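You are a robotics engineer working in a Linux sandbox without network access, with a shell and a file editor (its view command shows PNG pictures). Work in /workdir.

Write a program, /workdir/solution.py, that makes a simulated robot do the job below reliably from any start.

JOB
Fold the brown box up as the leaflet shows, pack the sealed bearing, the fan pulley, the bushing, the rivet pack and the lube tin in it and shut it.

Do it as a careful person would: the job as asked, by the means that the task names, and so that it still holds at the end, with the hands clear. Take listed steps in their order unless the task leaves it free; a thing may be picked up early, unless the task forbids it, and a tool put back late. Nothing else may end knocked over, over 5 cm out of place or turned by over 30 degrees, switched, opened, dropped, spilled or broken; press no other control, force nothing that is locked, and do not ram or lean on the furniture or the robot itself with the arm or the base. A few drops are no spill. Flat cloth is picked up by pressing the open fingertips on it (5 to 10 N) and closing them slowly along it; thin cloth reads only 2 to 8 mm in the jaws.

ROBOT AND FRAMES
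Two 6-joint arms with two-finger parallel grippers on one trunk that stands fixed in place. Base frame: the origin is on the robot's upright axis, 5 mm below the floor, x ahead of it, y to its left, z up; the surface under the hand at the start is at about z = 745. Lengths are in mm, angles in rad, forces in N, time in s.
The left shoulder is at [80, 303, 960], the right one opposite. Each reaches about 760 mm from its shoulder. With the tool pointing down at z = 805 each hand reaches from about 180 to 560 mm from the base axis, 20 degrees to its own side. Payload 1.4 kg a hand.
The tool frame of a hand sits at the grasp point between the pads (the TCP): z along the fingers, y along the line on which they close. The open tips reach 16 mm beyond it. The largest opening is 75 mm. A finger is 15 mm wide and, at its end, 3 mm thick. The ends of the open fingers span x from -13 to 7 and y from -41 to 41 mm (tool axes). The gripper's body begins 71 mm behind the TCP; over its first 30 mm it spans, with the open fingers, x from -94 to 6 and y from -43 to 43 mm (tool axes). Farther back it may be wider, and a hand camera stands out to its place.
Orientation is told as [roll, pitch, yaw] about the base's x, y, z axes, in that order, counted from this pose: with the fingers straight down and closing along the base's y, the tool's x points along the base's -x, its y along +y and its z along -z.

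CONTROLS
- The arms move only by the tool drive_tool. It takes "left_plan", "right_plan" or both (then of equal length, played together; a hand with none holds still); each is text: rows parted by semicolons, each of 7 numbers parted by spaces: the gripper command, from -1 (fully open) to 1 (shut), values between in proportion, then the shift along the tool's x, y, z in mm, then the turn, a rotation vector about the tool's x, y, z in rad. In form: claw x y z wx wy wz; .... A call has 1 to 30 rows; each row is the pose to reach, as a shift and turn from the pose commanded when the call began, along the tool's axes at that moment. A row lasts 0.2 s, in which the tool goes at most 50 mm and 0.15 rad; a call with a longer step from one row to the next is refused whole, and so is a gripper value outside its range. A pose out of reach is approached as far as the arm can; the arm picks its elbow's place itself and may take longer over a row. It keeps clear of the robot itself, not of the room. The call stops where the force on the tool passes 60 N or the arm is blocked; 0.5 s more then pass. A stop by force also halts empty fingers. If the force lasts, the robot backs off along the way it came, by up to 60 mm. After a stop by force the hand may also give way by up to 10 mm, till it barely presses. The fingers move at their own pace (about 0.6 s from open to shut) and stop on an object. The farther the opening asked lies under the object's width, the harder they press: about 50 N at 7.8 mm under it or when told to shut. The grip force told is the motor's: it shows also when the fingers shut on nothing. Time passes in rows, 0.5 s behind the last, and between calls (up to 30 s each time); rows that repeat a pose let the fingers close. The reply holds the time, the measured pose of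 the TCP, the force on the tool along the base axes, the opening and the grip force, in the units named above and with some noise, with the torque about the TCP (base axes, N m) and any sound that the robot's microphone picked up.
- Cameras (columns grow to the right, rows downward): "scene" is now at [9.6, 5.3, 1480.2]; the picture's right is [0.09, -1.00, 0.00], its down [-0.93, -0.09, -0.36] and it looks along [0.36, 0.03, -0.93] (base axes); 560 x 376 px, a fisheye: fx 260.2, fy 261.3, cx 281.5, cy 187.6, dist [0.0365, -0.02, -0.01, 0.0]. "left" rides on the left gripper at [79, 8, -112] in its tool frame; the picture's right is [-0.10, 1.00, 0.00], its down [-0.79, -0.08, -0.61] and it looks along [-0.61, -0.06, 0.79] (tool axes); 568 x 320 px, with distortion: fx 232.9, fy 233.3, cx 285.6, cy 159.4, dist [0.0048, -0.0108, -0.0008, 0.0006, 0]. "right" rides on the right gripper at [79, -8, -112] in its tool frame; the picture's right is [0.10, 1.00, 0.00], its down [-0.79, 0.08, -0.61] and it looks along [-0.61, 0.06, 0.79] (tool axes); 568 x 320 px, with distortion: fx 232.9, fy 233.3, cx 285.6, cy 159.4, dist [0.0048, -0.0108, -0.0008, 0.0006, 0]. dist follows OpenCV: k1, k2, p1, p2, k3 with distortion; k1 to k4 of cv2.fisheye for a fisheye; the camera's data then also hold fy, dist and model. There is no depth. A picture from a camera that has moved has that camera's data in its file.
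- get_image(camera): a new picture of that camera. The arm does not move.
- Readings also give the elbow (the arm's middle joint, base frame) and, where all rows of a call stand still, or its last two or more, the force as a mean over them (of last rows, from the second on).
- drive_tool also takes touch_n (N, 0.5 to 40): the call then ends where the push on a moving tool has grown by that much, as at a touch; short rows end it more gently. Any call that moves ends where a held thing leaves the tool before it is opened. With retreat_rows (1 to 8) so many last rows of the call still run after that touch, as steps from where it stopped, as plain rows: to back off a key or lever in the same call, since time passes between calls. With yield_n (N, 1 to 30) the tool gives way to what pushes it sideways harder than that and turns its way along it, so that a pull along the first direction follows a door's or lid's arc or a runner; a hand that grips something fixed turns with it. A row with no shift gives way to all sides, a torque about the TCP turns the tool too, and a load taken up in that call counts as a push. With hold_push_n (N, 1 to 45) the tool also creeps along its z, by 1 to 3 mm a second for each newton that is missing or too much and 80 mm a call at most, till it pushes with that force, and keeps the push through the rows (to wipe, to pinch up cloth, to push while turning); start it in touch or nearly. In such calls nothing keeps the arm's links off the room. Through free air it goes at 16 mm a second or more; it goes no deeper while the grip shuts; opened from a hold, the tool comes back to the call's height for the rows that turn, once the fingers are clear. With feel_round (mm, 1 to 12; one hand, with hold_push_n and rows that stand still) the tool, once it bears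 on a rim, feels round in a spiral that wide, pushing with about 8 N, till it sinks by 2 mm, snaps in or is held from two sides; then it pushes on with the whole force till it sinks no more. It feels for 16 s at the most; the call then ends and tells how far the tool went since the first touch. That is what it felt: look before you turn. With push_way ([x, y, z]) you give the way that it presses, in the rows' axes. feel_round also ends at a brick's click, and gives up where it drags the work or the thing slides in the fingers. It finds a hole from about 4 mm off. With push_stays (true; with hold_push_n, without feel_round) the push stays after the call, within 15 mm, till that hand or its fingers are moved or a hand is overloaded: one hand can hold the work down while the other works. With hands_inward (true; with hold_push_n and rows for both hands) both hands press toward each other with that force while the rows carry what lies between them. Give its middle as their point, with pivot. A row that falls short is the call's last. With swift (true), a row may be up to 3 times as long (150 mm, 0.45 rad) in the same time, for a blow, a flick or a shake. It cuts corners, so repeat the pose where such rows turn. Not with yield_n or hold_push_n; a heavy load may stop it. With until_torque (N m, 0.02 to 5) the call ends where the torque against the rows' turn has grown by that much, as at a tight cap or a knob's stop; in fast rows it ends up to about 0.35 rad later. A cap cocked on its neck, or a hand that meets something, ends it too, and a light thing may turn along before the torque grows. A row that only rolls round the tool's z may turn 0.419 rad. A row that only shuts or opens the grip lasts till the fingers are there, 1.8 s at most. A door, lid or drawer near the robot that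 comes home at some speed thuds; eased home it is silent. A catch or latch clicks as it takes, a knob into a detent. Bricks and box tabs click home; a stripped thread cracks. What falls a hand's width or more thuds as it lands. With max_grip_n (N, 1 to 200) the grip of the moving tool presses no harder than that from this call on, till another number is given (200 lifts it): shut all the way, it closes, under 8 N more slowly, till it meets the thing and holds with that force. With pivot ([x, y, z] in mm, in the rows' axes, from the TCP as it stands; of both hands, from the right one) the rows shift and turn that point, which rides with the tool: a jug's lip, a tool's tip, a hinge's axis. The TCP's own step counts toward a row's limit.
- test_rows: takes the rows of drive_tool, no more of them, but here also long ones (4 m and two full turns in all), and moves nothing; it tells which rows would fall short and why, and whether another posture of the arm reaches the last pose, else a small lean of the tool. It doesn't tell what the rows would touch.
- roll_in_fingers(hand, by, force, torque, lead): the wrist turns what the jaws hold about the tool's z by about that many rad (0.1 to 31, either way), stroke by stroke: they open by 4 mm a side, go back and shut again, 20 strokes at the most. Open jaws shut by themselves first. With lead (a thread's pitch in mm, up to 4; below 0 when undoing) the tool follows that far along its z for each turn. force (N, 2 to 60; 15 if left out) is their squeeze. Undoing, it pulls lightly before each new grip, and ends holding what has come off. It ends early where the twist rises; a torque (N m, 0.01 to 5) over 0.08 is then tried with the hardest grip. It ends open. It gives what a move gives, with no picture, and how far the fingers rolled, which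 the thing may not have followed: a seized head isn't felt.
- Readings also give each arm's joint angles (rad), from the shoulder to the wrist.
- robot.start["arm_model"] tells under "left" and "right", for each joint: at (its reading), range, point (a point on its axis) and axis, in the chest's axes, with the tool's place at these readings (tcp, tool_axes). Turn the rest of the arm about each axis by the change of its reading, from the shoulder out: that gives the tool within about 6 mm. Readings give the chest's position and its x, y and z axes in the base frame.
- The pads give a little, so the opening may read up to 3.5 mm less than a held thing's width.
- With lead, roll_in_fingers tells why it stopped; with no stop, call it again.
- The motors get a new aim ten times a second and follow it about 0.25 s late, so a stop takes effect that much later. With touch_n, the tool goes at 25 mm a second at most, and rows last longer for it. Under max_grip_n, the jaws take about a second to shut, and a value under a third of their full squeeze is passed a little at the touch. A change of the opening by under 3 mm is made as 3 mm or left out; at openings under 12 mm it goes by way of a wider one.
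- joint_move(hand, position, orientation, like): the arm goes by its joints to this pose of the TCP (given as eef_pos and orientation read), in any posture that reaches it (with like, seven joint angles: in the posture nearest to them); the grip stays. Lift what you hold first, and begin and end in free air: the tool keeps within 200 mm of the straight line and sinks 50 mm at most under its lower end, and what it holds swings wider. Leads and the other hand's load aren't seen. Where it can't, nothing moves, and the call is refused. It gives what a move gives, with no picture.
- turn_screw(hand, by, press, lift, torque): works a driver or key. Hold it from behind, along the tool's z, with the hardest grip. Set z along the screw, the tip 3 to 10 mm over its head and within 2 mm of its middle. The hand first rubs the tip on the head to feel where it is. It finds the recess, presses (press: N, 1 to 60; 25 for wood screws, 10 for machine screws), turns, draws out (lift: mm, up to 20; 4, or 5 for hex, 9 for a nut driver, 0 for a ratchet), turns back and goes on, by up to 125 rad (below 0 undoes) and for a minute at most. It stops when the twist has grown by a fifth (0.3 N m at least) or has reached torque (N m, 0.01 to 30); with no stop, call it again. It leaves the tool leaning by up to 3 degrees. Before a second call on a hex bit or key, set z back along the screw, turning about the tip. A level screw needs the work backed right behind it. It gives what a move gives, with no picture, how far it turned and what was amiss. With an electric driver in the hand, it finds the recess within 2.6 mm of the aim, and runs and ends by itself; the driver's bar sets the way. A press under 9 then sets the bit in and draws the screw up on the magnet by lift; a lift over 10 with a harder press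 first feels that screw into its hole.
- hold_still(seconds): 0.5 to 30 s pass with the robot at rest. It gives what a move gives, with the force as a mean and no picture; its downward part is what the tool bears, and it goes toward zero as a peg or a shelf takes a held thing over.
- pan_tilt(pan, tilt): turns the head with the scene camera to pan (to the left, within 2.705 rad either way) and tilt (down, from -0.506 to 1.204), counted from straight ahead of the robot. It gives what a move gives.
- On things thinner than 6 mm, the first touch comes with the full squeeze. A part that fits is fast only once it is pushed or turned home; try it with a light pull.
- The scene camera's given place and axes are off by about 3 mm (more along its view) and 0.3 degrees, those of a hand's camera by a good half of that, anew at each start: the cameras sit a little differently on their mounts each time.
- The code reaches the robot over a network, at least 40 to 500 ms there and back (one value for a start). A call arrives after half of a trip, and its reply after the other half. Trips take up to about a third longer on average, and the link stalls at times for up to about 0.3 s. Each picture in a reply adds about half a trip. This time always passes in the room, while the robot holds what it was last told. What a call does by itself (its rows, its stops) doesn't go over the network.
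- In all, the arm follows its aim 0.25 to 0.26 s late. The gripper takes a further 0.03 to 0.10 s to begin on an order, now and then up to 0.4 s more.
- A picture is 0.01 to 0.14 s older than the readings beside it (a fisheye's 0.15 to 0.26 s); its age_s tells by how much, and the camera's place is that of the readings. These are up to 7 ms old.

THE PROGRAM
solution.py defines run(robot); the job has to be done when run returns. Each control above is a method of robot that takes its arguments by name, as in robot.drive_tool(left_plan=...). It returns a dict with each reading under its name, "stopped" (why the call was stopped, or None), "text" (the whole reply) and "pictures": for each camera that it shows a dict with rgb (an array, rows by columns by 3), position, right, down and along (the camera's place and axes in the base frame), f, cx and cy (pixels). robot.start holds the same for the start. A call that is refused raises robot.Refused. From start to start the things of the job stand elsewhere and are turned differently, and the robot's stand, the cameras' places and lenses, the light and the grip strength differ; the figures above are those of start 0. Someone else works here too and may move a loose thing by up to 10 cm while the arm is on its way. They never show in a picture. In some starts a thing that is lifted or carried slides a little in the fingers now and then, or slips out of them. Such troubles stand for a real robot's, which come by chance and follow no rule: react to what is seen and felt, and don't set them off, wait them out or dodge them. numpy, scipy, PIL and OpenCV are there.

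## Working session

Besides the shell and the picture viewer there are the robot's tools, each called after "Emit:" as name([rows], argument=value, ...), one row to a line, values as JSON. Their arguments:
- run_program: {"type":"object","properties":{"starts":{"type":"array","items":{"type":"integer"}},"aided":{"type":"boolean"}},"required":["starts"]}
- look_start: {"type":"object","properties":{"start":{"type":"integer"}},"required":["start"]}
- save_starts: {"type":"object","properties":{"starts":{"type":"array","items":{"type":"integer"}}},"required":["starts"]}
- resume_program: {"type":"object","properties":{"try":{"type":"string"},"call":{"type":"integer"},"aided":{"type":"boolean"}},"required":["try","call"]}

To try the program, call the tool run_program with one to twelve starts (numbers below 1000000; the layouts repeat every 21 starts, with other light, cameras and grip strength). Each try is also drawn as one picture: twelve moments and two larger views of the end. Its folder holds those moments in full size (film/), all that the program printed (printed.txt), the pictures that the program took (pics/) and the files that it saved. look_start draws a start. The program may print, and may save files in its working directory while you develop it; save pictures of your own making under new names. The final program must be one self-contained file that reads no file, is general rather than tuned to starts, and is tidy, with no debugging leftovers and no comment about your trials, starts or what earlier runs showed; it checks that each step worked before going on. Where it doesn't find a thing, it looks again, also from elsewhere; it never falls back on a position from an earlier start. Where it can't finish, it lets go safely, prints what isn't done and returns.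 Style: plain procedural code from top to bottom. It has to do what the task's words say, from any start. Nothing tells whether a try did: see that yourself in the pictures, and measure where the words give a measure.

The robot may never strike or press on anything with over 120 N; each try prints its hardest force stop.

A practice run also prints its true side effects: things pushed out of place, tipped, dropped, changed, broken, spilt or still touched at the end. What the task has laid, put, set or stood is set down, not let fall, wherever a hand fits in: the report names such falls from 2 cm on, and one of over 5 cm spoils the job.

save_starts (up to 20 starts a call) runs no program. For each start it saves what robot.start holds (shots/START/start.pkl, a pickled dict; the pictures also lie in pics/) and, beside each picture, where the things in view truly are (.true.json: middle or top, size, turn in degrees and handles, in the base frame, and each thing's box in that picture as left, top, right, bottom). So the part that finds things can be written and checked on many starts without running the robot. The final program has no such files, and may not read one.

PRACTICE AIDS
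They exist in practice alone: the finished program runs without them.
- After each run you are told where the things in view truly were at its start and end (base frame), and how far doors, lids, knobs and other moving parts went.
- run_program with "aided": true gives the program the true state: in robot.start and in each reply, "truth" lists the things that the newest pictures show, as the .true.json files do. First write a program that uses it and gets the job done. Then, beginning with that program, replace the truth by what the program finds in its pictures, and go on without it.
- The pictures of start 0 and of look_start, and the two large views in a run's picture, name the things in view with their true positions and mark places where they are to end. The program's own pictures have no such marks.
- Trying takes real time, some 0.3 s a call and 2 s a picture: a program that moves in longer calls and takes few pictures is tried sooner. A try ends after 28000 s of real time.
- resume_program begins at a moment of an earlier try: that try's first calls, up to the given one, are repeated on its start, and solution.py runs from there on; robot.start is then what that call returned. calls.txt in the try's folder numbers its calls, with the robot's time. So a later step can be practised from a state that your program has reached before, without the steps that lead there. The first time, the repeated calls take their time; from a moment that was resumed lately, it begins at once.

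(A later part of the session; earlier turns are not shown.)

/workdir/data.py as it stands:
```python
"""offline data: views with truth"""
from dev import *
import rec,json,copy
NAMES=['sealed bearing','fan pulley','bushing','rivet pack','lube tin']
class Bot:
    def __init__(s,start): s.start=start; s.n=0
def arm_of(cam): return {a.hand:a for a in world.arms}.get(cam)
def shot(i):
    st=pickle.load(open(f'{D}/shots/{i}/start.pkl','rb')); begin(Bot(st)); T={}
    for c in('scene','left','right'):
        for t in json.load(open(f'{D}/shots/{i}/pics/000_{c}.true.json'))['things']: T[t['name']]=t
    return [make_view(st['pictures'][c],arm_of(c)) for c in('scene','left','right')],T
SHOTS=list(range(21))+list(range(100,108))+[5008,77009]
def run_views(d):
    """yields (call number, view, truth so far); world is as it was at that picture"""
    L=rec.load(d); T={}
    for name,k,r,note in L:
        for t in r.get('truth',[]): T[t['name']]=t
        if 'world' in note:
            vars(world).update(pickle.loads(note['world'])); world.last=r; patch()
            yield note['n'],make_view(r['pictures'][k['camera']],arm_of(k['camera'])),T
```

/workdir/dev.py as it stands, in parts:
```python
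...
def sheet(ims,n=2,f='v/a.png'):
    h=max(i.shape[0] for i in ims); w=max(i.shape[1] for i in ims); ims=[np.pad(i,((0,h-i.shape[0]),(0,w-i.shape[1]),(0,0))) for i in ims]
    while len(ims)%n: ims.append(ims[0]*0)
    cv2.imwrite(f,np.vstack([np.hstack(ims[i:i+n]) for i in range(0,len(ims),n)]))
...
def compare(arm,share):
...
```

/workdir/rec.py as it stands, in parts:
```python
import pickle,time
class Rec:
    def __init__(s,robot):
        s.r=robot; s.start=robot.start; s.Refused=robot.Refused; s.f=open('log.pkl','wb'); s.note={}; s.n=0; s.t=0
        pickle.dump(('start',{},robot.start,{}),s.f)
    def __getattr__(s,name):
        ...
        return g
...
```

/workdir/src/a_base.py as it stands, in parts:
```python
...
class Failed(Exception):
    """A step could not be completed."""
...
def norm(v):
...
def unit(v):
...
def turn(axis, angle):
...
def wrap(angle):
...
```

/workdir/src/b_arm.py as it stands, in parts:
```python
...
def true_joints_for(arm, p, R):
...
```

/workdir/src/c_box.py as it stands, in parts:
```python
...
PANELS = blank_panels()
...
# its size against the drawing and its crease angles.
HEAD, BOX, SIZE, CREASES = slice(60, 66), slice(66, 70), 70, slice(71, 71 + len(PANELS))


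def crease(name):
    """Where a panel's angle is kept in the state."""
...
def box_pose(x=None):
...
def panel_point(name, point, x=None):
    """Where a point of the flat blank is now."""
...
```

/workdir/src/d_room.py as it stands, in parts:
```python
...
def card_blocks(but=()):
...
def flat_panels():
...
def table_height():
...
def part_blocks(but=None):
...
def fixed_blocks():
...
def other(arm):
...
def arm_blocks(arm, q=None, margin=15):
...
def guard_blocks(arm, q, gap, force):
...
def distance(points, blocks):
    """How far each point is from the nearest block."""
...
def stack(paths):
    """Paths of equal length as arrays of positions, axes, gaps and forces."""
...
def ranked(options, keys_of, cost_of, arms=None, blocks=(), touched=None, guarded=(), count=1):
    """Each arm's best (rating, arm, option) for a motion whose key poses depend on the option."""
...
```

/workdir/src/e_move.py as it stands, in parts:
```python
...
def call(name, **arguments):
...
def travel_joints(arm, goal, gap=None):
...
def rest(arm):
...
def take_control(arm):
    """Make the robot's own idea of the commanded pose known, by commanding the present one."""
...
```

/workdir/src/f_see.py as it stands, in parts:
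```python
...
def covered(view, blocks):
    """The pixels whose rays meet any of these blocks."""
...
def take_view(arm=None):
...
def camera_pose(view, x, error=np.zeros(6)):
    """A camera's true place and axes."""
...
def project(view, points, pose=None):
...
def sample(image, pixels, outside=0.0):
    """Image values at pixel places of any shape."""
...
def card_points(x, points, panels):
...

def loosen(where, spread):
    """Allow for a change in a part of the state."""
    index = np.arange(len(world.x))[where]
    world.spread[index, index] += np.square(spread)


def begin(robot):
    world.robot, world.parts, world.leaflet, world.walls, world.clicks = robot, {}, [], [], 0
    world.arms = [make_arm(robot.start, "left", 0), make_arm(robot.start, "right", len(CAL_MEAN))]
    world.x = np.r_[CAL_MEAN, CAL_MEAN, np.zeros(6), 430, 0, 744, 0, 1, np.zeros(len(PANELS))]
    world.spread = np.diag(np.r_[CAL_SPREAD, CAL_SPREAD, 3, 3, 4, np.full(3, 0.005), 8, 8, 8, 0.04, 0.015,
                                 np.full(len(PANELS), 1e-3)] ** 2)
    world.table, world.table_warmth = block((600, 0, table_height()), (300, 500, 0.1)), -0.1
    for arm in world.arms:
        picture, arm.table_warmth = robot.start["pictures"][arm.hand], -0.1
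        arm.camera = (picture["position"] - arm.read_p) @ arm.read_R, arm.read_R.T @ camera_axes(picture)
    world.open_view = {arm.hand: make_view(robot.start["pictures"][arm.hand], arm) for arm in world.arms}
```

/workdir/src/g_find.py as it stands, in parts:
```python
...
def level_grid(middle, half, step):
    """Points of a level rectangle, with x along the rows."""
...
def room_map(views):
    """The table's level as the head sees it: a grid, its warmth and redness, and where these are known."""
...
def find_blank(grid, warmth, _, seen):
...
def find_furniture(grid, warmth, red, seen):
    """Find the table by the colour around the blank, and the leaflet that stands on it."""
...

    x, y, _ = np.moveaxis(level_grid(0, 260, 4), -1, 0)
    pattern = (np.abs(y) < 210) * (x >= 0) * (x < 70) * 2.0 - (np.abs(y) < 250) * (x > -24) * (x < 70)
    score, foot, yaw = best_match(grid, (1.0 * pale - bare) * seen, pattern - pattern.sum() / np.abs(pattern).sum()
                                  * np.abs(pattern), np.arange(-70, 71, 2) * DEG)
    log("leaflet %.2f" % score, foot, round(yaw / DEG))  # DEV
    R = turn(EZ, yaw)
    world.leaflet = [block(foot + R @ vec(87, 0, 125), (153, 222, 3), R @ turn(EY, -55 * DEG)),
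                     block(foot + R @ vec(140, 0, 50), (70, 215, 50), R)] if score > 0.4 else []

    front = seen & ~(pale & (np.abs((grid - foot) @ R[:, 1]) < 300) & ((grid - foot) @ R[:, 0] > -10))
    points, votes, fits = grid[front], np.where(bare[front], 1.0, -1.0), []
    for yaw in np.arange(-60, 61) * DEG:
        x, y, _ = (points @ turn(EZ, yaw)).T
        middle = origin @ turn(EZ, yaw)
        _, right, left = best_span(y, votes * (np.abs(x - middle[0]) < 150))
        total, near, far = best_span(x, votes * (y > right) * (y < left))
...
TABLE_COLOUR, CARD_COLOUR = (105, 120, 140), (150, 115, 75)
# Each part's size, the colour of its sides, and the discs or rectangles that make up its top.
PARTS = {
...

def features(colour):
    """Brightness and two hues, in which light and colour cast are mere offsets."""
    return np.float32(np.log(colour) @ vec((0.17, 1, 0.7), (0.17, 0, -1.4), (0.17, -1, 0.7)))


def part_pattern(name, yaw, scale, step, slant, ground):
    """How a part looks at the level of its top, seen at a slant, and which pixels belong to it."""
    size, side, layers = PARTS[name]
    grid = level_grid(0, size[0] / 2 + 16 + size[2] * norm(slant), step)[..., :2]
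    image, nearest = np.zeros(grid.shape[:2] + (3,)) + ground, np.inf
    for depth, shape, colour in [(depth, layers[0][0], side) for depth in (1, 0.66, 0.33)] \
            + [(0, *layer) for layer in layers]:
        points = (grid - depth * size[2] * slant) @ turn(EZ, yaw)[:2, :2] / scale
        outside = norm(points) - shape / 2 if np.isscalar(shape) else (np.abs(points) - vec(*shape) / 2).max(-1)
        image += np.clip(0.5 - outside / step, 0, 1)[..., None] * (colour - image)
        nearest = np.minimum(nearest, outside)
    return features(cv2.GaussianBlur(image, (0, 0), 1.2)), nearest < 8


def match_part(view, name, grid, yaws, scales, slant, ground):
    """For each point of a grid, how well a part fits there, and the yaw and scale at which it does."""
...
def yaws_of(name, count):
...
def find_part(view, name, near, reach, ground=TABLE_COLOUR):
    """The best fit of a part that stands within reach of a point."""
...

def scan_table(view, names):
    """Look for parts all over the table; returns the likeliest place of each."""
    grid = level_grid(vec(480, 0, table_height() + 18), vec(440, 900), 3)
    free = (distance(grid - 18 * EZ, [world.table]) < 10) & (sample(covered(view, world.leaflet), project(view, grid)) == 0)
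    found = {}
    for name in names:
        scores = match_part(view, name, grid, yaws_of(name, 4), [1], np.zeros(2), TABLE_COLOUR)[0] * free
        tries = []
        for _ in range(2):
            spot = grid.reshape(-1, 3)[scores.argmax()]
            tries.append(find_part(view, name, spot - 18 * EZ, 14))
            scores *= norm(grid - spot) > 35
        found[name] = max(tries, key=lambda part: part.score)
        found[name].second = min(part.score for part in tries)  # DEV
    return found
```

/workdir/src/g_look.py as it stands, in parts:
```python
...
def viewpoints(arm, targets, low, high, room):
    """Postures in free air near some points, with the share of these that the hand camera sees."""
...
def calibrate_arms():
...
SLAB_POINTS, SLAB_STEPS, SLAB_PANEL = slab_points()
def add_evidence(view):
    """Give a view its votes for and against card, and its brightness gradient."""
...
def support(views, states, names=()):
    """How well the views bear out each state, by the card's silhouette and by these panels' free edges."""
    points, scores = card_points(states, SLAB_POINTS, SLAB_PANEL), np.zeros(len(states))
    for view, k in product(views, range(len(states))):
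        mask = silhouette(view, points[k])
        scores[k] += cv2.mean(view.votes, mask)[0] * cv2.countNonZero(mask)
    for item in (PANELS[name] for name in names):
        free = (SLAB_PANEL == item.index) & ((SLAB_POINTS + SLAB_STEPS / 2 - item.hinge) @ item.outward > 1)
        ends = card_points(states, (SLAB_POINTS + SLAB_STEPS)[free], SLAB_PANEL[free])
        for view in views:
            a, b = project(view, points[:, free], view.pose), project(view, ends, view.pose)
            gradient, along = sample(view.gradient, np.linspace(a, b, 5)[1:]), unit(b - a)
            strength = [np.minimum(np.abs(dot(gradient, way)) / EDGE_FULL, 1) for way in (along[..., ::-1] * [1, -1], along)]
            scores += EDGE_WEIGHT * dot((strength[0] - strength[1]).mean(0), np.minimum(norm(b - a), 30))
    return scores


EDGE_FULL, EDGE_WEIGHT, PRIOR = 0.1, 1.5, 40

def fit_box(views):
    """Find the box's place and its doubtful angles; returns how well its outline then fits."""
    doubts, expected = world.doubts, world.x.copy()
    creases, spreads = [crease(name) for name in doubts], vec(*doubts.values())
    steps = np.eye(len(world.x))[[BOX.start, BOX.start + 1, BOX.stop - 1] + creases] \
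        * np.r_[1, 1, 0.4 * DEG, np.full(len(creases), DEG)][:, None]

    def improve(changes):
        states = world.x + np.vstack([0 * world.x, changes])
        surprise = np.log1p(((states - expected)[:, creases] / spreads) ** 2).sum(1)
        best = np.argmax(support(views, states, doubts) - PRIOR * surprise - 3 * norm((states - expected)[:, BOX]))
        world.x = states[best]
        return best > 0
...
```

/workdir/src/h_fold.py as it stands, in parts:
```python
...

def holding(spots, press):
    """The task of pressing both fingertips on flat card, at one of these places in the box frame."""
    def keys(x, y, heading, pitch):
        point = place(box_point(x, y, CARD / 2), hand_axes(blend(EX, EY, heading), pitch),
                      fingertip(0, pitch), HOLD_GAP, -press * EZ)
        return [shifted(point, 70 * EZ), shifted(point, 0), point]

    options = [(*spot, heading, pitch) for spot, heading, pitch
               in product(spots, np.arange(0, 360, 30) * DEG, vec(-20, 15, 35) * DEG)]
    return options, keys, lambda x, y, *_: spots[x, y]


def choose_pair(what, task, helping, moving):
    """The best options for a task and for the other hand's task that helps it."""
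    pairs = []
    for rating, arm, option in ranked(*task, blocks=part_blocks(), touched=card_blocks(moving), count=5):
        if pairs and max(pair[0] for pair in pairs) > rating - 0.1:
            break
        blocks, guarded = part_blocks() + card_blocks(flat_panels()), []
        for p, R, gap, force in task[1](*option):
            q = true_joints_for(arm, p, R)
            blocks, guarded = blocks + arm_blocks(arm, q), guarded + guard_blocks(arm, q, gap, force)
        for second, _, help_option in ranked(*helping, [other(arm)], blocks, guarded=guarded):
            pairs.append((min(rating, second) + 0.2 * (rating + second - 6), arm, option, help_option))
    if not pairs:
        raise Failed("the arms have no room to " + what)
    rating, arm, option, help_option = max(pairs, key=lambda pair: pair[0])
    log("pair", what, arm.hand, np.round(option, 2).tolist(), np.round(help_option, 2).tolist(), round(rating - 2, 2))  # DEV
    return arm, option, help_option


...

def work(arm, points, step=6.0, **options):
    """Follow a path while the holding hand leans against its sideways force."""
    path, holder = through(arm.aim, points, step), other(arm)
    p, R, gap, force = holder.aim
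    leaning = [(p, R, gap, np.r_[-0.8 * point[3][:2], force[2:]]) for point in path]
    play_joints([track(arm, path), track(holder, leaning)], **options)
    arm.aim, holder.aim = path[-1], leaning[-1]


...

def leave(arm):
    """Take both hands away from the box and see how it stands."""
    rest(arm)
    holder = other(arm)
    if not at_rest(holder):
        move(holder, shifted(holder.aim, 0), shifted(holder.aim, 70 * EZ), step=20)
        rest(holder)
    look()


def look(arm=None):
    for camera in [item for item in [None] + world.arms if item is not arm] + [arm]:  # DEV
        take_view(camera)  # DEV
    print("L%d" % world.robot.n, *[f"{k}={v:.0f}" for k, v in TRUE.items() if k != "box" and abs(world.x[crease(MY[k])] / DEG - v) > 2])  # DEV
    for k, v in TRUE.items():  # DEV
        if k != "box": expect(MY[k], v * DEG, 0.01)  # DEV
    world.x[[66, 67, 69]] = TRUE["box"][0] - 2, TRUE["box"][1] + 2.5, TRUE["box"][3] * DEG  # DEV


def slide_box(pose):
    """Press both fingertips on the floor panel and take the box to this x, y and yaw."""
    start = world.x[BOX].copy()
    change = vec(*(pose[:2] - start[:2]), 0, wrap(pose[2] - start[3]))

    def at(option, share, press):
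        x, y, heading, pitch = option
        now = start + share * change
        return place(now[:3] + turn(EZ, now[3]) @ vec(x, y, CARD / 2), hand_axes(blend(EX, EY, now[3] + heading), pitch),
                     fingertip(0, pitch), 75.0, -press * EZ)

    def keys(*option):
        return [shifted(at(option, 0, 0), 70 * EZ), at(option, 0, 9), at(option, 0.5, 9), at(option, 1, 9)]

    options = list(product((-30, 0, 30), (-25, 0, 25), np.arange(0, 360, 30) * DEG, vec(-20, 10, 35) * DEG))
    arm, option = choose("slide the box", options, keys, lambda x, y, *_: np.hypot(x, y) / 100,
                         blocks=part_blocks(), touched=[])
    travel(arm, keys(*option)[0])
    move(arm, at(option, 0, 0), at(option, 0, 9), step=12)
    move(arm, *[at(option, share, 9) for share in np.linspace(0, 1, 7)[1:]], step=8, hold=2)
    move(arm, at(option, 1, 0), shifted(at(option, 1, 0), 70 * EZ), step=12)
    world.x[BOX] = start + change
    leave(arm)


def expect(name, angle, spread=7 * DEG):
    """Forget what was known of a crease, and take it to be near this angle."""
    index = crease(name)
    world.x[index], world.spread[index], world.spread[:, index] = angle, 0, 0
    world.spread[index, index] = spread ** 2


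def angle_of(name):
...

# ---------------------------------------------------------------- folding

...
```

View /workdir/v/a.png

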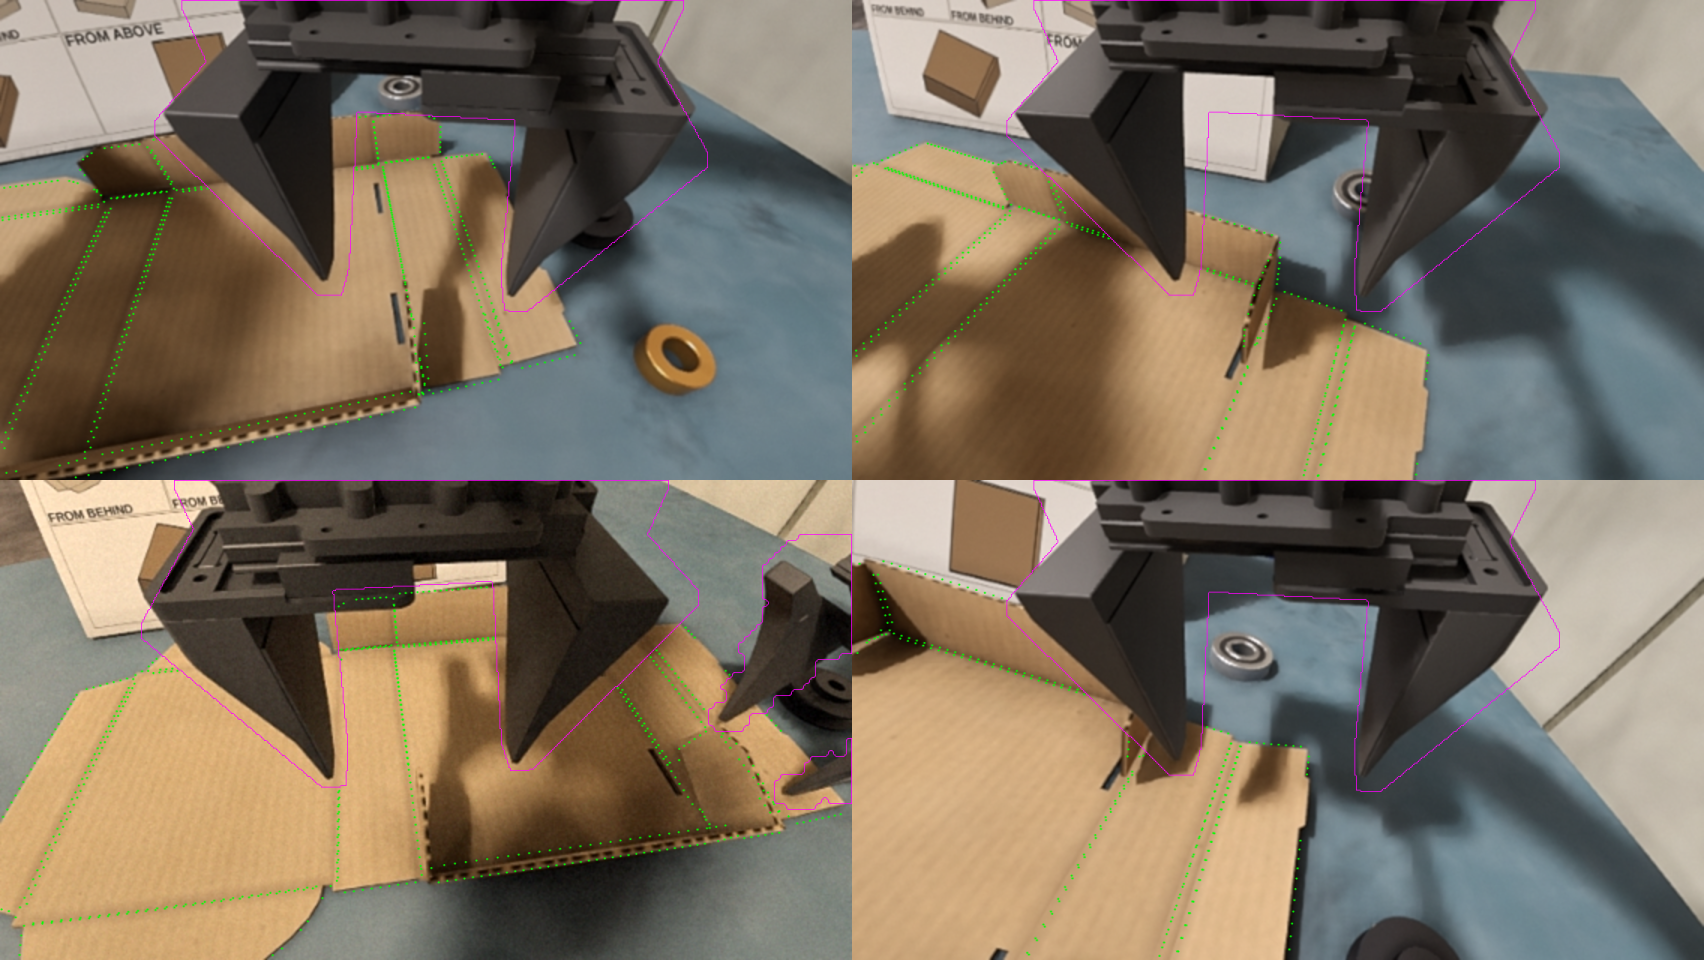

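```bash
cd /workdir && python - <<'E'
s=open('src/g_look.py').read()
a=s.index("            gradient, along = sample"); b=s.index("    return scores")
s=s[:a]+'''            slope = dot(sample(view.gradient, np.linspace(a, b, 5)[1:]), unit(b - a)[..., ::-1] * [1, -1])
            strength = np.minimum(np.abs(slope) / EDGE_FULL, 1).mean(0) - 0.15 * (slope != 0).mean(0)
            scores += EDGE_WEIGHT * dot(strength, np.minimum(norm(b - a), 30))
'''+s[b:]
open('src/g_look.py','w').write(s)
E
python t6.py 036,037 | grep "e [0-9]\|box"; sed -i 's/= 0.1, 1.5, 40/= 0.06, 2.5, 60/' src/g_look.py;  python t6.py 036,037 | grep "e [0-9]\|box"
```

```text
185 0.93 [ 0.  -1.3  0.8] Lfe 86:+5(-2) Ls 68:-1(+12) 0.3s
205 0.94 [-0.4  0.1  0.8] Rs 76:+0(+6) Rfe 85:+0(-1) 0.3s
225 0.94 [ 0.3 -0.8  1.2] Ls 81:-1(-13) Lbe 59:-5(+2) 0.3s
245 0.89 [-1.5 -1.   0. ] Ls 74:+3(+7) Lbe 92:+0(+0) 0.3s
265 0.95 [-0.3  0.6 -0.3] Rbe 60:-1(+1) Rs 83:-1(-6) 0.5s
285 0.95 [0.8 1.4 1. ] Rbe 87:+1(+5) Rs 80:+1(+2) 0.3s
353 0.89 [-0.7 -0.9 -0. ] Lfe 89:+0(+0) I 100:-6(-11) Ls 88:+1(+1) T 78:+12(+12) F 89:+4(+0) Rfe 89:+0(+0) Rs 88:+0(+1) 0.7s
box [-0.3 -0.4  0.4] [1.1 1.  0.5] ang 2.0 12.0
185 0.85 [-2.9 -2.3  0.8] Lfe 86:+4(-2) Ls 68:+2(+12) 0.4s
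205 0.94 [ 0.2 -0.4  0.6] Rs 76:+2(+6) Rfe 85:+1(-1) 0.3s
225 0.95 [-0.4 -0.6  1.1] Ls 81:-1(-13) Lbe 59:-3(+2) 0.3s
245 0.86 [-2.2 -0.2  0. ] Ls 74:+4(+7) Lbe 92:+0(+0) 0.2s
265 0.93 [-1.1  1.4 -0.5] Rbe 60:+0(+1) Rs 83:-4(-6) 0.4s
285 0.95 [-0.6  1.6  0.6] Rbe 87:+1(+5) Rs 80:+1(+2) 0.2s
353 0.89 [-1.2 -0.8  0. ] Lfe 89:+0(+0) I 100:-6(-11) Ls 88:+1(+1) T 78:+12(+12) F 89:+4(+0) Rfe 89:+0(+0) Rs 88:+0(+1) 0.7s
box [-0.1 -0.5  0.5] [1.2 1.  0.4] ang 2.3 12.0
```

```bash
cd /workdir && sed -i 's/= 0.06, 2.5, 60/= 0.08, 2, 50/' src/g_look.py && cat >> dev.py <<'E'
def plan_view(tag='',extra=()):
    k=.26; im=np.full((270,380,3),255,np.uint8); P=lambda p:np.int32(np.stack([190-k*p[...,1],265-k*p[...,0]],-1)*16)
    def rect(b,c,t=1): cv2.polylines(im,[P(b[:3]+(vec((1,1,0),(1,-1,0),(-1,-1,0),(-1,1,0))*b[3:6])@b[7:].reshape(3,3).T)],True,c,t,cv2.LINE_AA,4)
    rect(world.table,(200,120,0)); rect(PLINTH,(0,0,0)); [rect(b,(120,120,120)) for b in world.leaflet[:1]]
    for a in world.arms: cv2.circle(im,tuple(P(a.shoulder)),int(480*k*16),(200,255,200),1,cv2.LINE_AA,4)
    for x,c in [(world.x,(40,100,180))]+[(e,(0,170,0)) for e in extra]:
        for n,it in PANELS.items(): cv2.polylines(im,[P(np.array([panel_point(n,p,x) for p in it.outline]))],True,c,1,cv2.LINE_AA,4)
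    for n,p in world.parts.items(): cv2.circle(im,tuple(P(p.centre)),int(p.size[0]/2*k*16),{'s':(130,130,130),'f':(0,0,0),'b':(0,180,220),'r':(0,0,255),'l':(255,0,0)}[n[0]],-1,cv2.LINE_AA,4)
    cv2.putText(im,str(tag),(3,14),0,.5,(0,0,0)); im[0]=im[:,0]=0
    return im
E
cat >> data.py <<'E'
def layout(i):
    """world set up from the truth of a saved start"""
    V,T=shot(i); b=T['brown box']; world.x[BOX]=*b['centre'],b['yaw']*DEG
    find_furniture(*room_map(V[:1]))
    world.parts={n:SimpleNamespace(name=n,centre=vec(*T[n]['centre']),size=PARTS[n][0],yaw=T[n]['yaw']*DEG,packed=False) for n in NAMES if n in T}
    for a in world.arms: a.q=a.command=REST_JOINTS.copy()
    return T
E
python - <<'E'
from data import *
import dev
dev.log=lambda *a:0
ims=[]
for i in range(21):
    layout(i); ims.append(plan_view(i))
sheet(ims,5)
E
```

```text
(no output)
```

View /workdir/v/a.png

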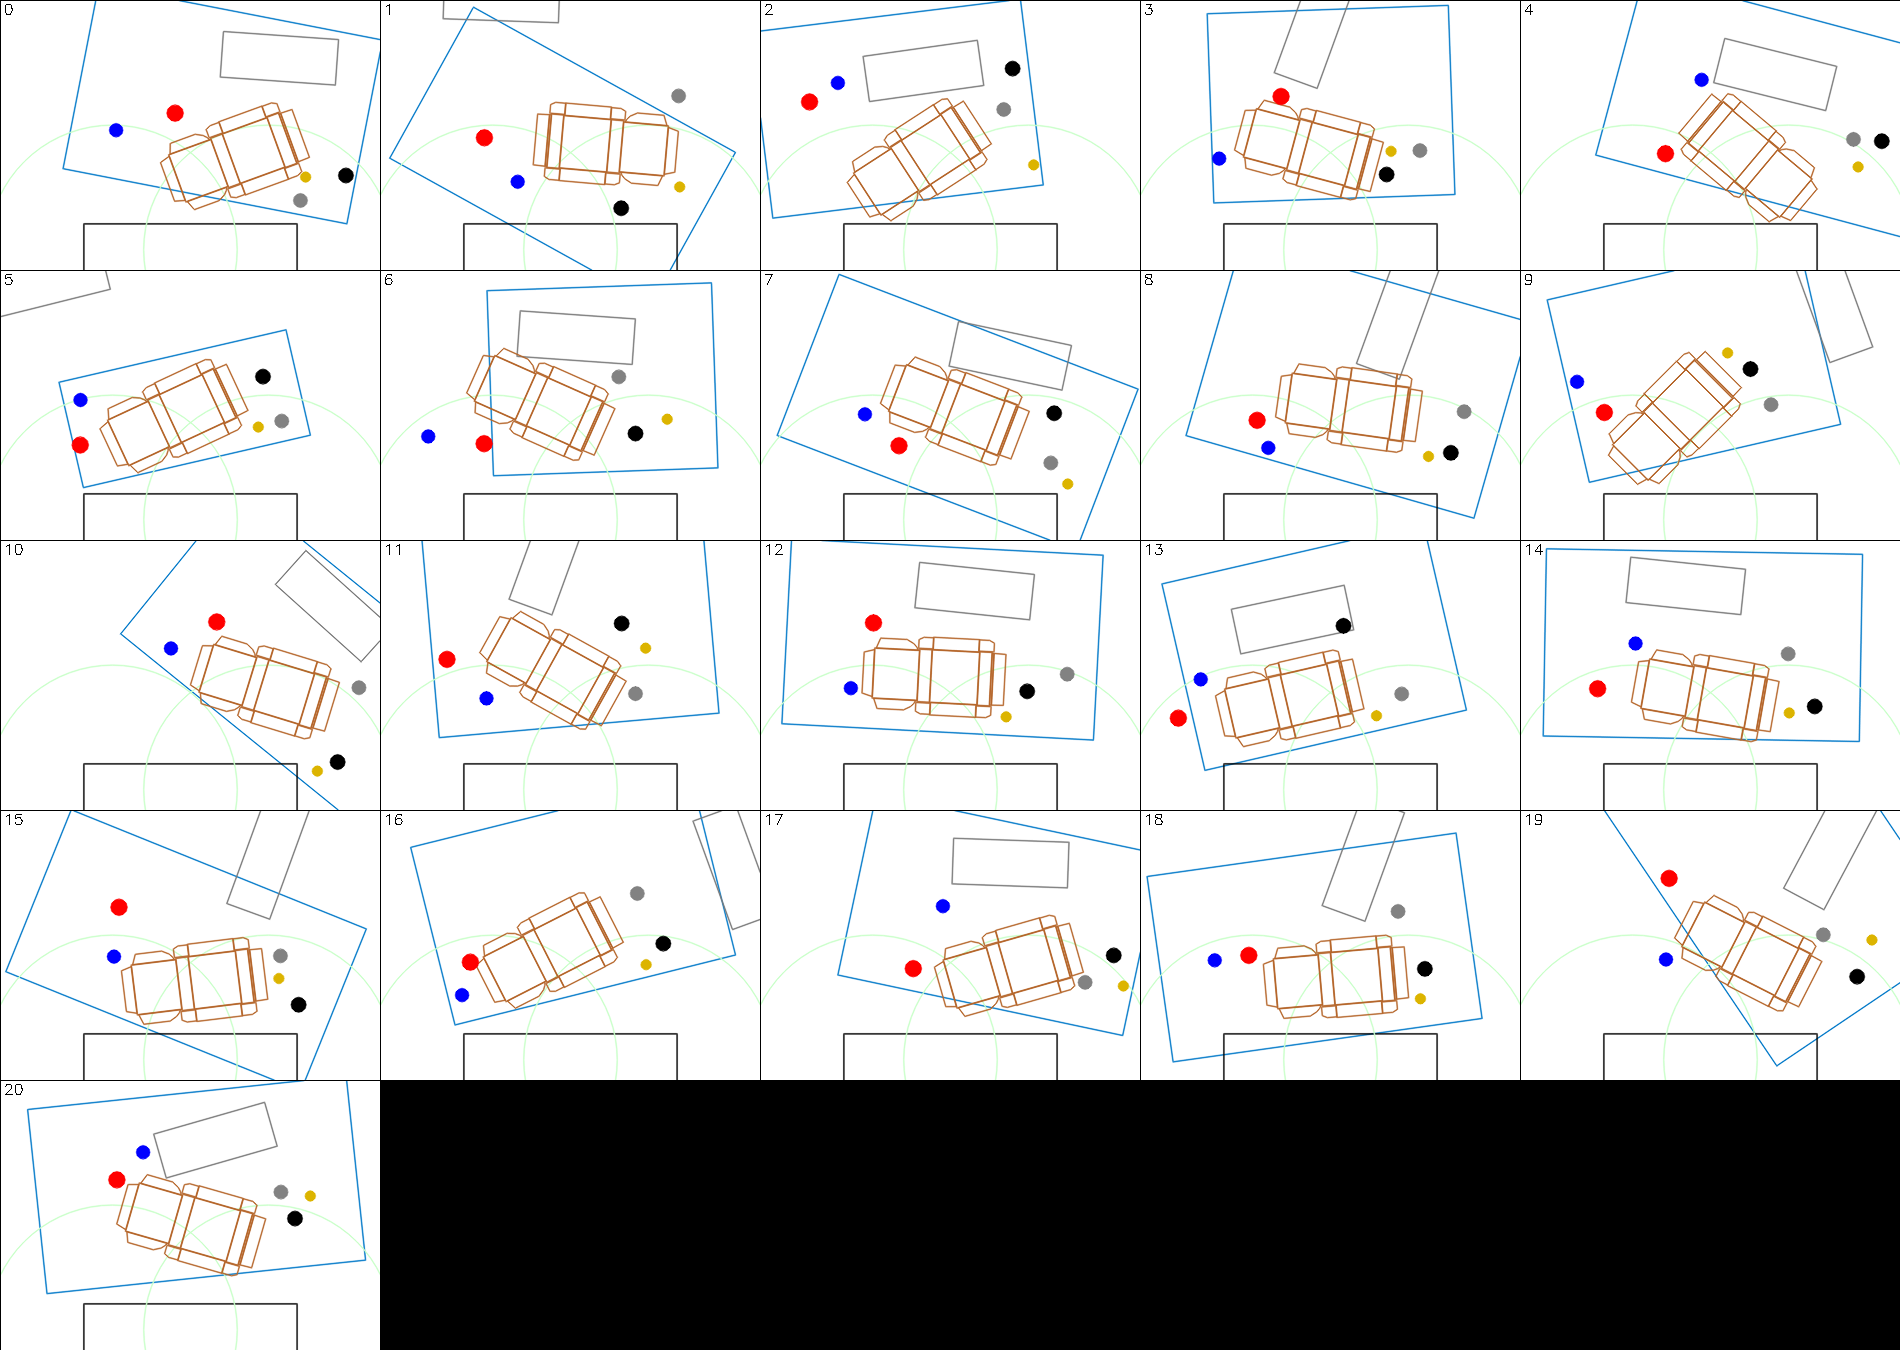

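```bash
cd /workdir && grep -h "^pair\|^choose" runs/036*/printed.txt runs/037*/printed.txt runs/038*/printed.txt runs/045*/printed.txt; cat dry.py; grep -h "^CK" runs/03[678]*/printed.txt
```

```text
choose fold the left side right [0.0, 1.0, 0.17] 0.6
choose slide the box left [0.0, 0.0, 0.0, 0.61] 1.0
choose fold the right side right [0.0, -1.0, 0.17] 0.8
choose slide the box left [0.0, 0.0, 0.0, 0.61] 1.0
pair fold the left front ear right [-1.0, 0.0, -2.62] [-50.0, 200.0, 5.76, 0.61] 0.72
pair fold the right front ear right [1.0, 0.0, -2.62] [-50.0, 200.0, 2.62, 0.26] 1.0
pair fold the left back ear right [-1.0, 0.0, -2.62] [50.0, 280.0, 0.0, 0.61] 1.0
pair fold the left back ear left [-1.0, 0.0, -2.62] [-50.0, -155.0, 3.14, 0.61] 1.0
pair fold the right back ear left [1.0, 0.35, -2.09] [-50.0, -155.0, 0.0, 0.26] -0.34
pair fold the right back ear right [1.0, 0.24, -1.05] [-50.0, 280.0, 0.0, 0.26] 0.35
choose lift the inner wall right [-25.0, -1.0, 0.17] 0.86
pair raise the front wall right [-25.0, -1.0, 0.17] [-30.0, 50.0, 0.52, 0.61] 0.4
pair roll the inner wall over right [-15.0, -1.0, 0.17] [-30.0, 50.0, 0.52, 0.61] 0.59
choose slide the box left [0.0, 0.0, 0.52, 0.61] 1.0
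choose fold the left wing left [0.0, -1.0, 0.17] 0.99
choose fold the right wing left [0.0, 1.0, 0.17] 0.69
choose fold the flap left [0.0, 1.0, 0.17] 0.99
choose slide the box left [0.0, 0.0, 0.0, 0.61] 1.0
choose fold the flap left [0.0, 1.0, 0.17] 0.99
choose slide the box left [0.0, 0.0, 0.52, 0.61] 1.0
pair lift the lid left [0.0, 1.0, 0.7] [0.0, -20.0, 3.14, 0.61] 0.01
pair raise the back wall left [0.0, -1.05, -0.21] [0.0, -40.0, 3.14, 0.61] -0.23
pair shut the lid left [0.0, -1.05, -0.21] [0, 0] -0.04
choose swing the lid left [0.0, -1.05, -0.21] 0.9
choose tuck the flap right [0.0, -1.0, 0.17] 0.99
"""kinematic dry run of exp.run: catches coding and planning errors"""
import sys,time,traceback,pickle,numpy as np
import dev,exp
from dev import *
class Fake:
    n=0;t=0;note={};start=pickle.load(open('shots/18/start.pkl','rb'))
    class Refused(Exception):pass
def send(arms,commands,**o):
    Fake.n+=1;Fake.t+=len(commands)*.2+.9
    for k,a in enumerate(arms):
        a.command,a.gap=commands[-1,k,:6],commands[-1,k,6]; a.q=getattr(a,'_read',a.command); a.read_gap=max(a.gap,getattr(dev,'FAKEGAP',0))
    return len(commands)
pc=dev.plan_commands
def plan(arm,*a):
    p=pc(arm,*a); arm._read=p.read; return p
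dev.plan_commands=plan; dev.send_rows=send
def nop(*a,**k): return 1
for m in(dev,exp):
    for f in('call','glance','truth_update','show','look','take_view'): setattr(m,f,nop)
    m.save=lambda t:print('CK',t,Fake.n,round(Fake.t))
import collections; world.last=collections.defaultdict(str)
try: exp.run(Fake())
except Exception as e: print('EXC',repr(e),[f'{f.name}:{f.lineno}' for f in traceback.extract_tb(e.__traceback__)[1:]])
CK sides calls 163 t 300.1
CK ears calls 291 t 576.2
CK hem calls 359 t 701.5
CK flap calls 474 t 896.4
CK raised calls 542 t 1035.9
```

```bash
cd /workdir && cp -r src old/src_046 && python - <<'E'
import re
s=open('src/g_find.py').read()
a=s.index('# Each part\'s size'); b=s.index('def features')
s=s[:a]+'''# Each part's size, the colour of its sides, the discs or rectangles on its top, and the least score of a match.
PARTS = {
    "sealed bearing": (vec(52, 52, 16), (75, 75, 78), [(52, (140, 138, 140)), (40, (55, 52, 50)),
                                                       (27, (140, 138, 140)), (15, (30, 30, 34))], 0.56),
    "fan pulley": (vec(56, 56, 16), (36, 35, 36), [(56, (46, 43, 43)), (9, (13, 12, 13))], 0.7),
    "bushing": (vec(38, 38, 17), (95, 72, 36), [(38, (146, 113, 58)), (18, (38, 35, 30))], 0.6),
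    "rivet pack": (vec(62, 40, 21), (120, 40, 38), [((62, 40), (175, 65, 60)), ((48, 24), (203, 201, 202))], 0.55),
    "lube tin": (vec(50, 50, 20), (50, 72, 108), [(50, (95, 125, 167)), ((35, 17), (190, 190, 194))], 0.63)}


'''+s[b:]
s=s.replace("size, side, layers = PARTS[name]","size, side, layers, _ = PARTS[name]")
a=s.index('def scan_table')
s=s[:a]+'''def scan_table(view, names):
    """Look for these parts all over the table, and note where they are."""
    grid = level_grid(vec(480, 0, table_height() + 18), vec(440, 900), 3)
    free = (distance(grid, [world.table]) < 60) & (sample(covered(view, world.leaflet), project(view, grid)) == 0)
    matches = []
    for name in names:
        scores = match_part(view, name, grid, yaws_of(name, 4), [1], np.zeros(2), TABLE_COLOUR)[0] * free
        for _ in range(3):
            spot = grid.reshape(-1, 3)[scores.argmax()]
            if scores.max() > 0.3:
                matches.append(find_part(view, name, spot - 18 * EZ, 14))
            scores *= norm(grid - spot) > 35
    settled = {name: part for name, part in world.parts.items() if name not in names}
    for part in sorted(matches, key=lambda part: -part.score):
        taken = list(settled.values()) + [mistake for mistake in world.mistakes if mistake.name == part.name]
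        if part.name not in settled and part.score > PARTS[part.name][3] \\
                and all(norm(part.centre - item.centre) > 30 for item in taken):
            if part.name not in world.parts or norm(part.centre - world.parts[part.name].centre) > 12: log("saw", part.name, part.centre[:2].round(), "%.2f" % part.score)  # DEV
            settled[part.name] = part
    world.parts.update(settled)


'''
s=s.replace("if score > 0.4 else []","if score > 0.65 else []")
open('src/g_find.py','w').write(s)

s=open('src/c_box.py').read()
s=s.replace("slice(71, 71 + len(PANELS))\n","slice(71, 71 + len(PANELS))\nPOSE = [66, 67, 69]             # the box's x, y and yaw\n")
s+='''def angle_of(*names):
    return sum(world.x[crease(name)] for name in names)


def expect(name, angle, doubt=7 * DEG):
    """Take a crease to be near this angle till the next look."""
    world.x[crease(name)], world.doubts[name] = angle, doubt


'''
open('src/c_box.py','w').write(s)

s=open('src/f_see.py').read()
a=s.index('def loosen'); b=s.index('def begin')
s=s[:a]+s[b:]
s=s.replace("    world.arms = [make_arm","    world.doubts, world.mistakes, world.packed = {}, [], set()\n    world.arms = [make_arm")
open('src/f_see.py','w').write(s)

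s=open('src/g_look.py').read()
s=s.replace("[[BOX.start, BOX.start + 1, BOX.stop - 1] + creases]","[POSE + creases]")
s+='''def look(arm=None):
    """Bring the box's state up to date, with the head and one hand or with all three cameras."""
    views = [add_evidence(take_view(camera)) for camera in [None] + ([arm] if arm else world.arms)]
    quality = fit_box(views)
    if quality < 0.7:
        log("POOR %.2f" % quality)  # DEV
        world.doubts = dict.fromkeys(list(PANELS)[1:], 7 * DEG)
        quality = fit_box(views)
    compare(quality)  # DEV
    if quality < 0.5:
        raise Failed("the box does not look as it should")
    return views


def loose_parts():
    return [name for name in PARTS if name not in world.packed]


def search_parts():
    """Look for the missing parts with the head, then with the hands where it does not see the table."""
    spots = level_grid(vec(450, 0, table_height()), vec(360, 800), 40).reshape(-1, 3)
    spots = unseen = spots[distance(spots, [world.table]) < 1]
    for arm in [None] + 4 * world.arms:
        if len(world.parts) == len(PARTS):
            return
        if arm:
            unseen = unseen if len(unseen) > 20 else spots
            near = unseen[norm(unseen - arm.shoulder) < np.minimum(norm(unseen - other(arm).shoulder) + 50, 780)]
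            q, seen = viewpoints(arm, near, 130, 260, 40) if len(near) else ([], [])
            if len(q):
                travel_joints(arm, q[seen.argmax()], 75.0)
        view = take_view(arm)
        scan_table(view, [name for name in PARTS if name not in world.parts])
        origin, R = camera_pose(view, world.x)
        unseen = unseen[(sample(view.hidden, project(view, unseen), 1) > 0) | (unit(unseen - origin) @ R[:, 2] < 0.5)]
        if arm:
            rest(arm)
    if len(world.parts) < len(PARTS):
        raise Failed("not found: " + ", ".join(name for name in PARTS if name not in world.parts))


def survey():
    """Find the blank, the table, the leaflet, the arms' errors and the parts."""
    for arm in world.arms:
        take_control(arm)
    for arm in world.arms:
        rest(arm)
    for pan in (-0.1, 0.5, -0.7):
        call("pan_tilt", pan=pan, tilt=1.08)
        views = []
        for arm in world.arms:
            travel_joints(arm, REST_JOINTS + [0.9, 0, 0, 0, 0, 0])
            views.append(take_view())
            rest(arm)
        if find_blank(*room_map(views)):
            break
    else:
        raise Failed("not found: the flat box")
    find_furniture(*room_map(views))
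    lid_side = np.sign(np.cos(world.x[POSE][2]))
    world.front_arm = world.arms[int(lid_side > 0)]
    world.work_pose = vec(435, -120 * lid_side, (90 - 93 * lid_side) * DEG)
    calibrate_arms()
    search_parts()


'''
open('src/g_look.py','w').write(s)

s=open('src/h_fold.py').read()
fold=s[s.index('# ---------------------------------------------------------------- folding'):]
open('src/j_fold.py','w').write(fold)
import os; os.remove('src/h_fold.py')
hold=s[s.index('def holding'):s.index('def choose_pair')]
work=s[s.index('def work('):s.index('def leave')]
open('src/i_work.py','w').write('''# ---------------------------------------------------------------- placing the box and the hands

HOLD_GAP = 60.0
GOOD_RATING = 2.6


'''+hold+'''def swept_blocks(arm, points):
    return [ball for p, R, _, _ in points for ball in arm_blocks(arm, true_joints_for(arm, p, R))]


def plan_hands(task, helping, moving, parts):
    """The best rating, arm and options for a task and for the other hand's task that helps it."""
    best = 0, None, None, None
    for rating, arm, option in ranked(*task, blocks=parts, touched=card_blocks(moving), count=5):
        if not helping:
            return rating, arm, option, None
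        if best[0] > rating - 0.1:
            break
        keys = task[1](*option)
        guarded = [ball for p, R, gap, force in keys
                   for ball in guard_blocks(arm, true_joints_for(arm, p, R), gap, force)]
        blocks = parts + card_blocks(flat_panels()) + swept_blocks(arm, keys)
        for second, _, help_option in ranked(*helping, [other(arm)], blocks, guarded=guarded):
            both = max(min(rating, second) + 0.2 * (rating + second - 6), 0.01)
            if both > best[0]:
                best = both, arm, option, help_option
    return best


def pose_change(start, end):
    return np.concatenate([(end - start)[..., :2], wrap(end - start)[..., 2:]], -1)


def pose_distance(start, end):
    return norm(pose_change(start, end) * [1, 0.7, 170])


def card_on_way(poses, count):
    """Points of the card at so many stages of a slide to each of these poses."""
    stages = world.x[POSE] + np.linspace(0, pose_change(world.x[POSE], poses), count)
    origin, R = box_pose()
    points = (card_points(world.x, SLAB_POINTS[::4], SLAB_PANEL[::4]) - origin) @ R
    return points @ turn(EZ, -stages[..., 2]) + (stages * [1, 1, 0] + origin * EZ)[..., None, :]


def reachable_poses():
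    """The present pose and those that the box can be slid to, each with a cost."""
    poses = world.work_pose + vec(*product(range(-150, 121, 25), range(-320, 321, 40), np.arange(-50, 51, 10) * DEG))
    points = card_on_way(poses, 4)
    room = distance(points, fixed_blocks()).min(-1)
    overhang = (distance(points[-1], [world.table]) * (points[-1, ..., 2] < table_height() + 6)).max(-1)
    usable = (room.min(0) > np.minimum(room[0], 20) - 2) & (room[-1] > 20) & (overhang < 30)
    in_way = sum(distance(points[:, usable], [part]).min((0, 2)) < 20 for part in part_blocks(*world.packed))
    poses = np.vstack([world.x[POSE], poses[usable]])
    return poses, pose_distance(poses, world.work_pose) / 200 + np.r_[0, 0.25 + 0.1 * in_way + 0 * poses[1:, 0]]


def ease_at(poses, task, arm):
    """The best rating that an arm's joint ranges allow for a task, with the box at each pose."""
    p, R = stack([task[1](*option) for option in task[0]])[:2]
    origin, costs, found = box_pose()[0], vec(*[task[2](*option) for option in task[0]]), []
    for change in pose_change(world.x[POSE], poses):
        turning = turn(EZ, change[2])
        q = true_joints_for(arm, (p - origin) @ turning.T + origin + change * [1, 1, 0], turning @ R)
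        ease = joint_ease(arm, q)
        found.append(((2 + np.minimum(ease, 1) - costs) * (ease > 0)).max())
    return vec(*found)


def best_pose(tasks, rating_here):
    """Where the box had best be for one task or for a pair; poses near a bad one are passed over."""
    poses, costs = reachable_poses()
    hopes, best, trials = np.full(len(poses), GOOD_RATING), (-np.inf, poses[0]), 0
    while trials < 30 and (hopes - costs).max() > best[0] + 0.02 and hopes.max() > 0:
        k = np.argmax(np.where(hopes > 0, hopes - costs, -np.inf))
        ease = vec(*[[ease_at(poses[k:k + 1], task, arm)[0] for arm in world.arms] for task in tasks])
        rating = np.minimum(ease[0], ease[-1, ::-1] if len(tasks) > 1 else 3).max()
        if rating > 0 and rating - costs[k] > best[0]:
            world.x[POSE] = poses[k]
            rating, trials = rating_here(), trials + 1
            world.x[POSE] = poses[0]
            if rating > 0 and min(rating, GOOD_RATING) - costs[k] > best[0]:
                best = min(rating, GOOD_RATING) - costs[k], poses[k]
        hopes = np.minimum(hopes, max(rating, 1) + pose_distance(poses, poses[k]) / 50)
        hopes[k] = -np.inf
    return best[1]


'''+work)
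E
```

```text
(no output)
```

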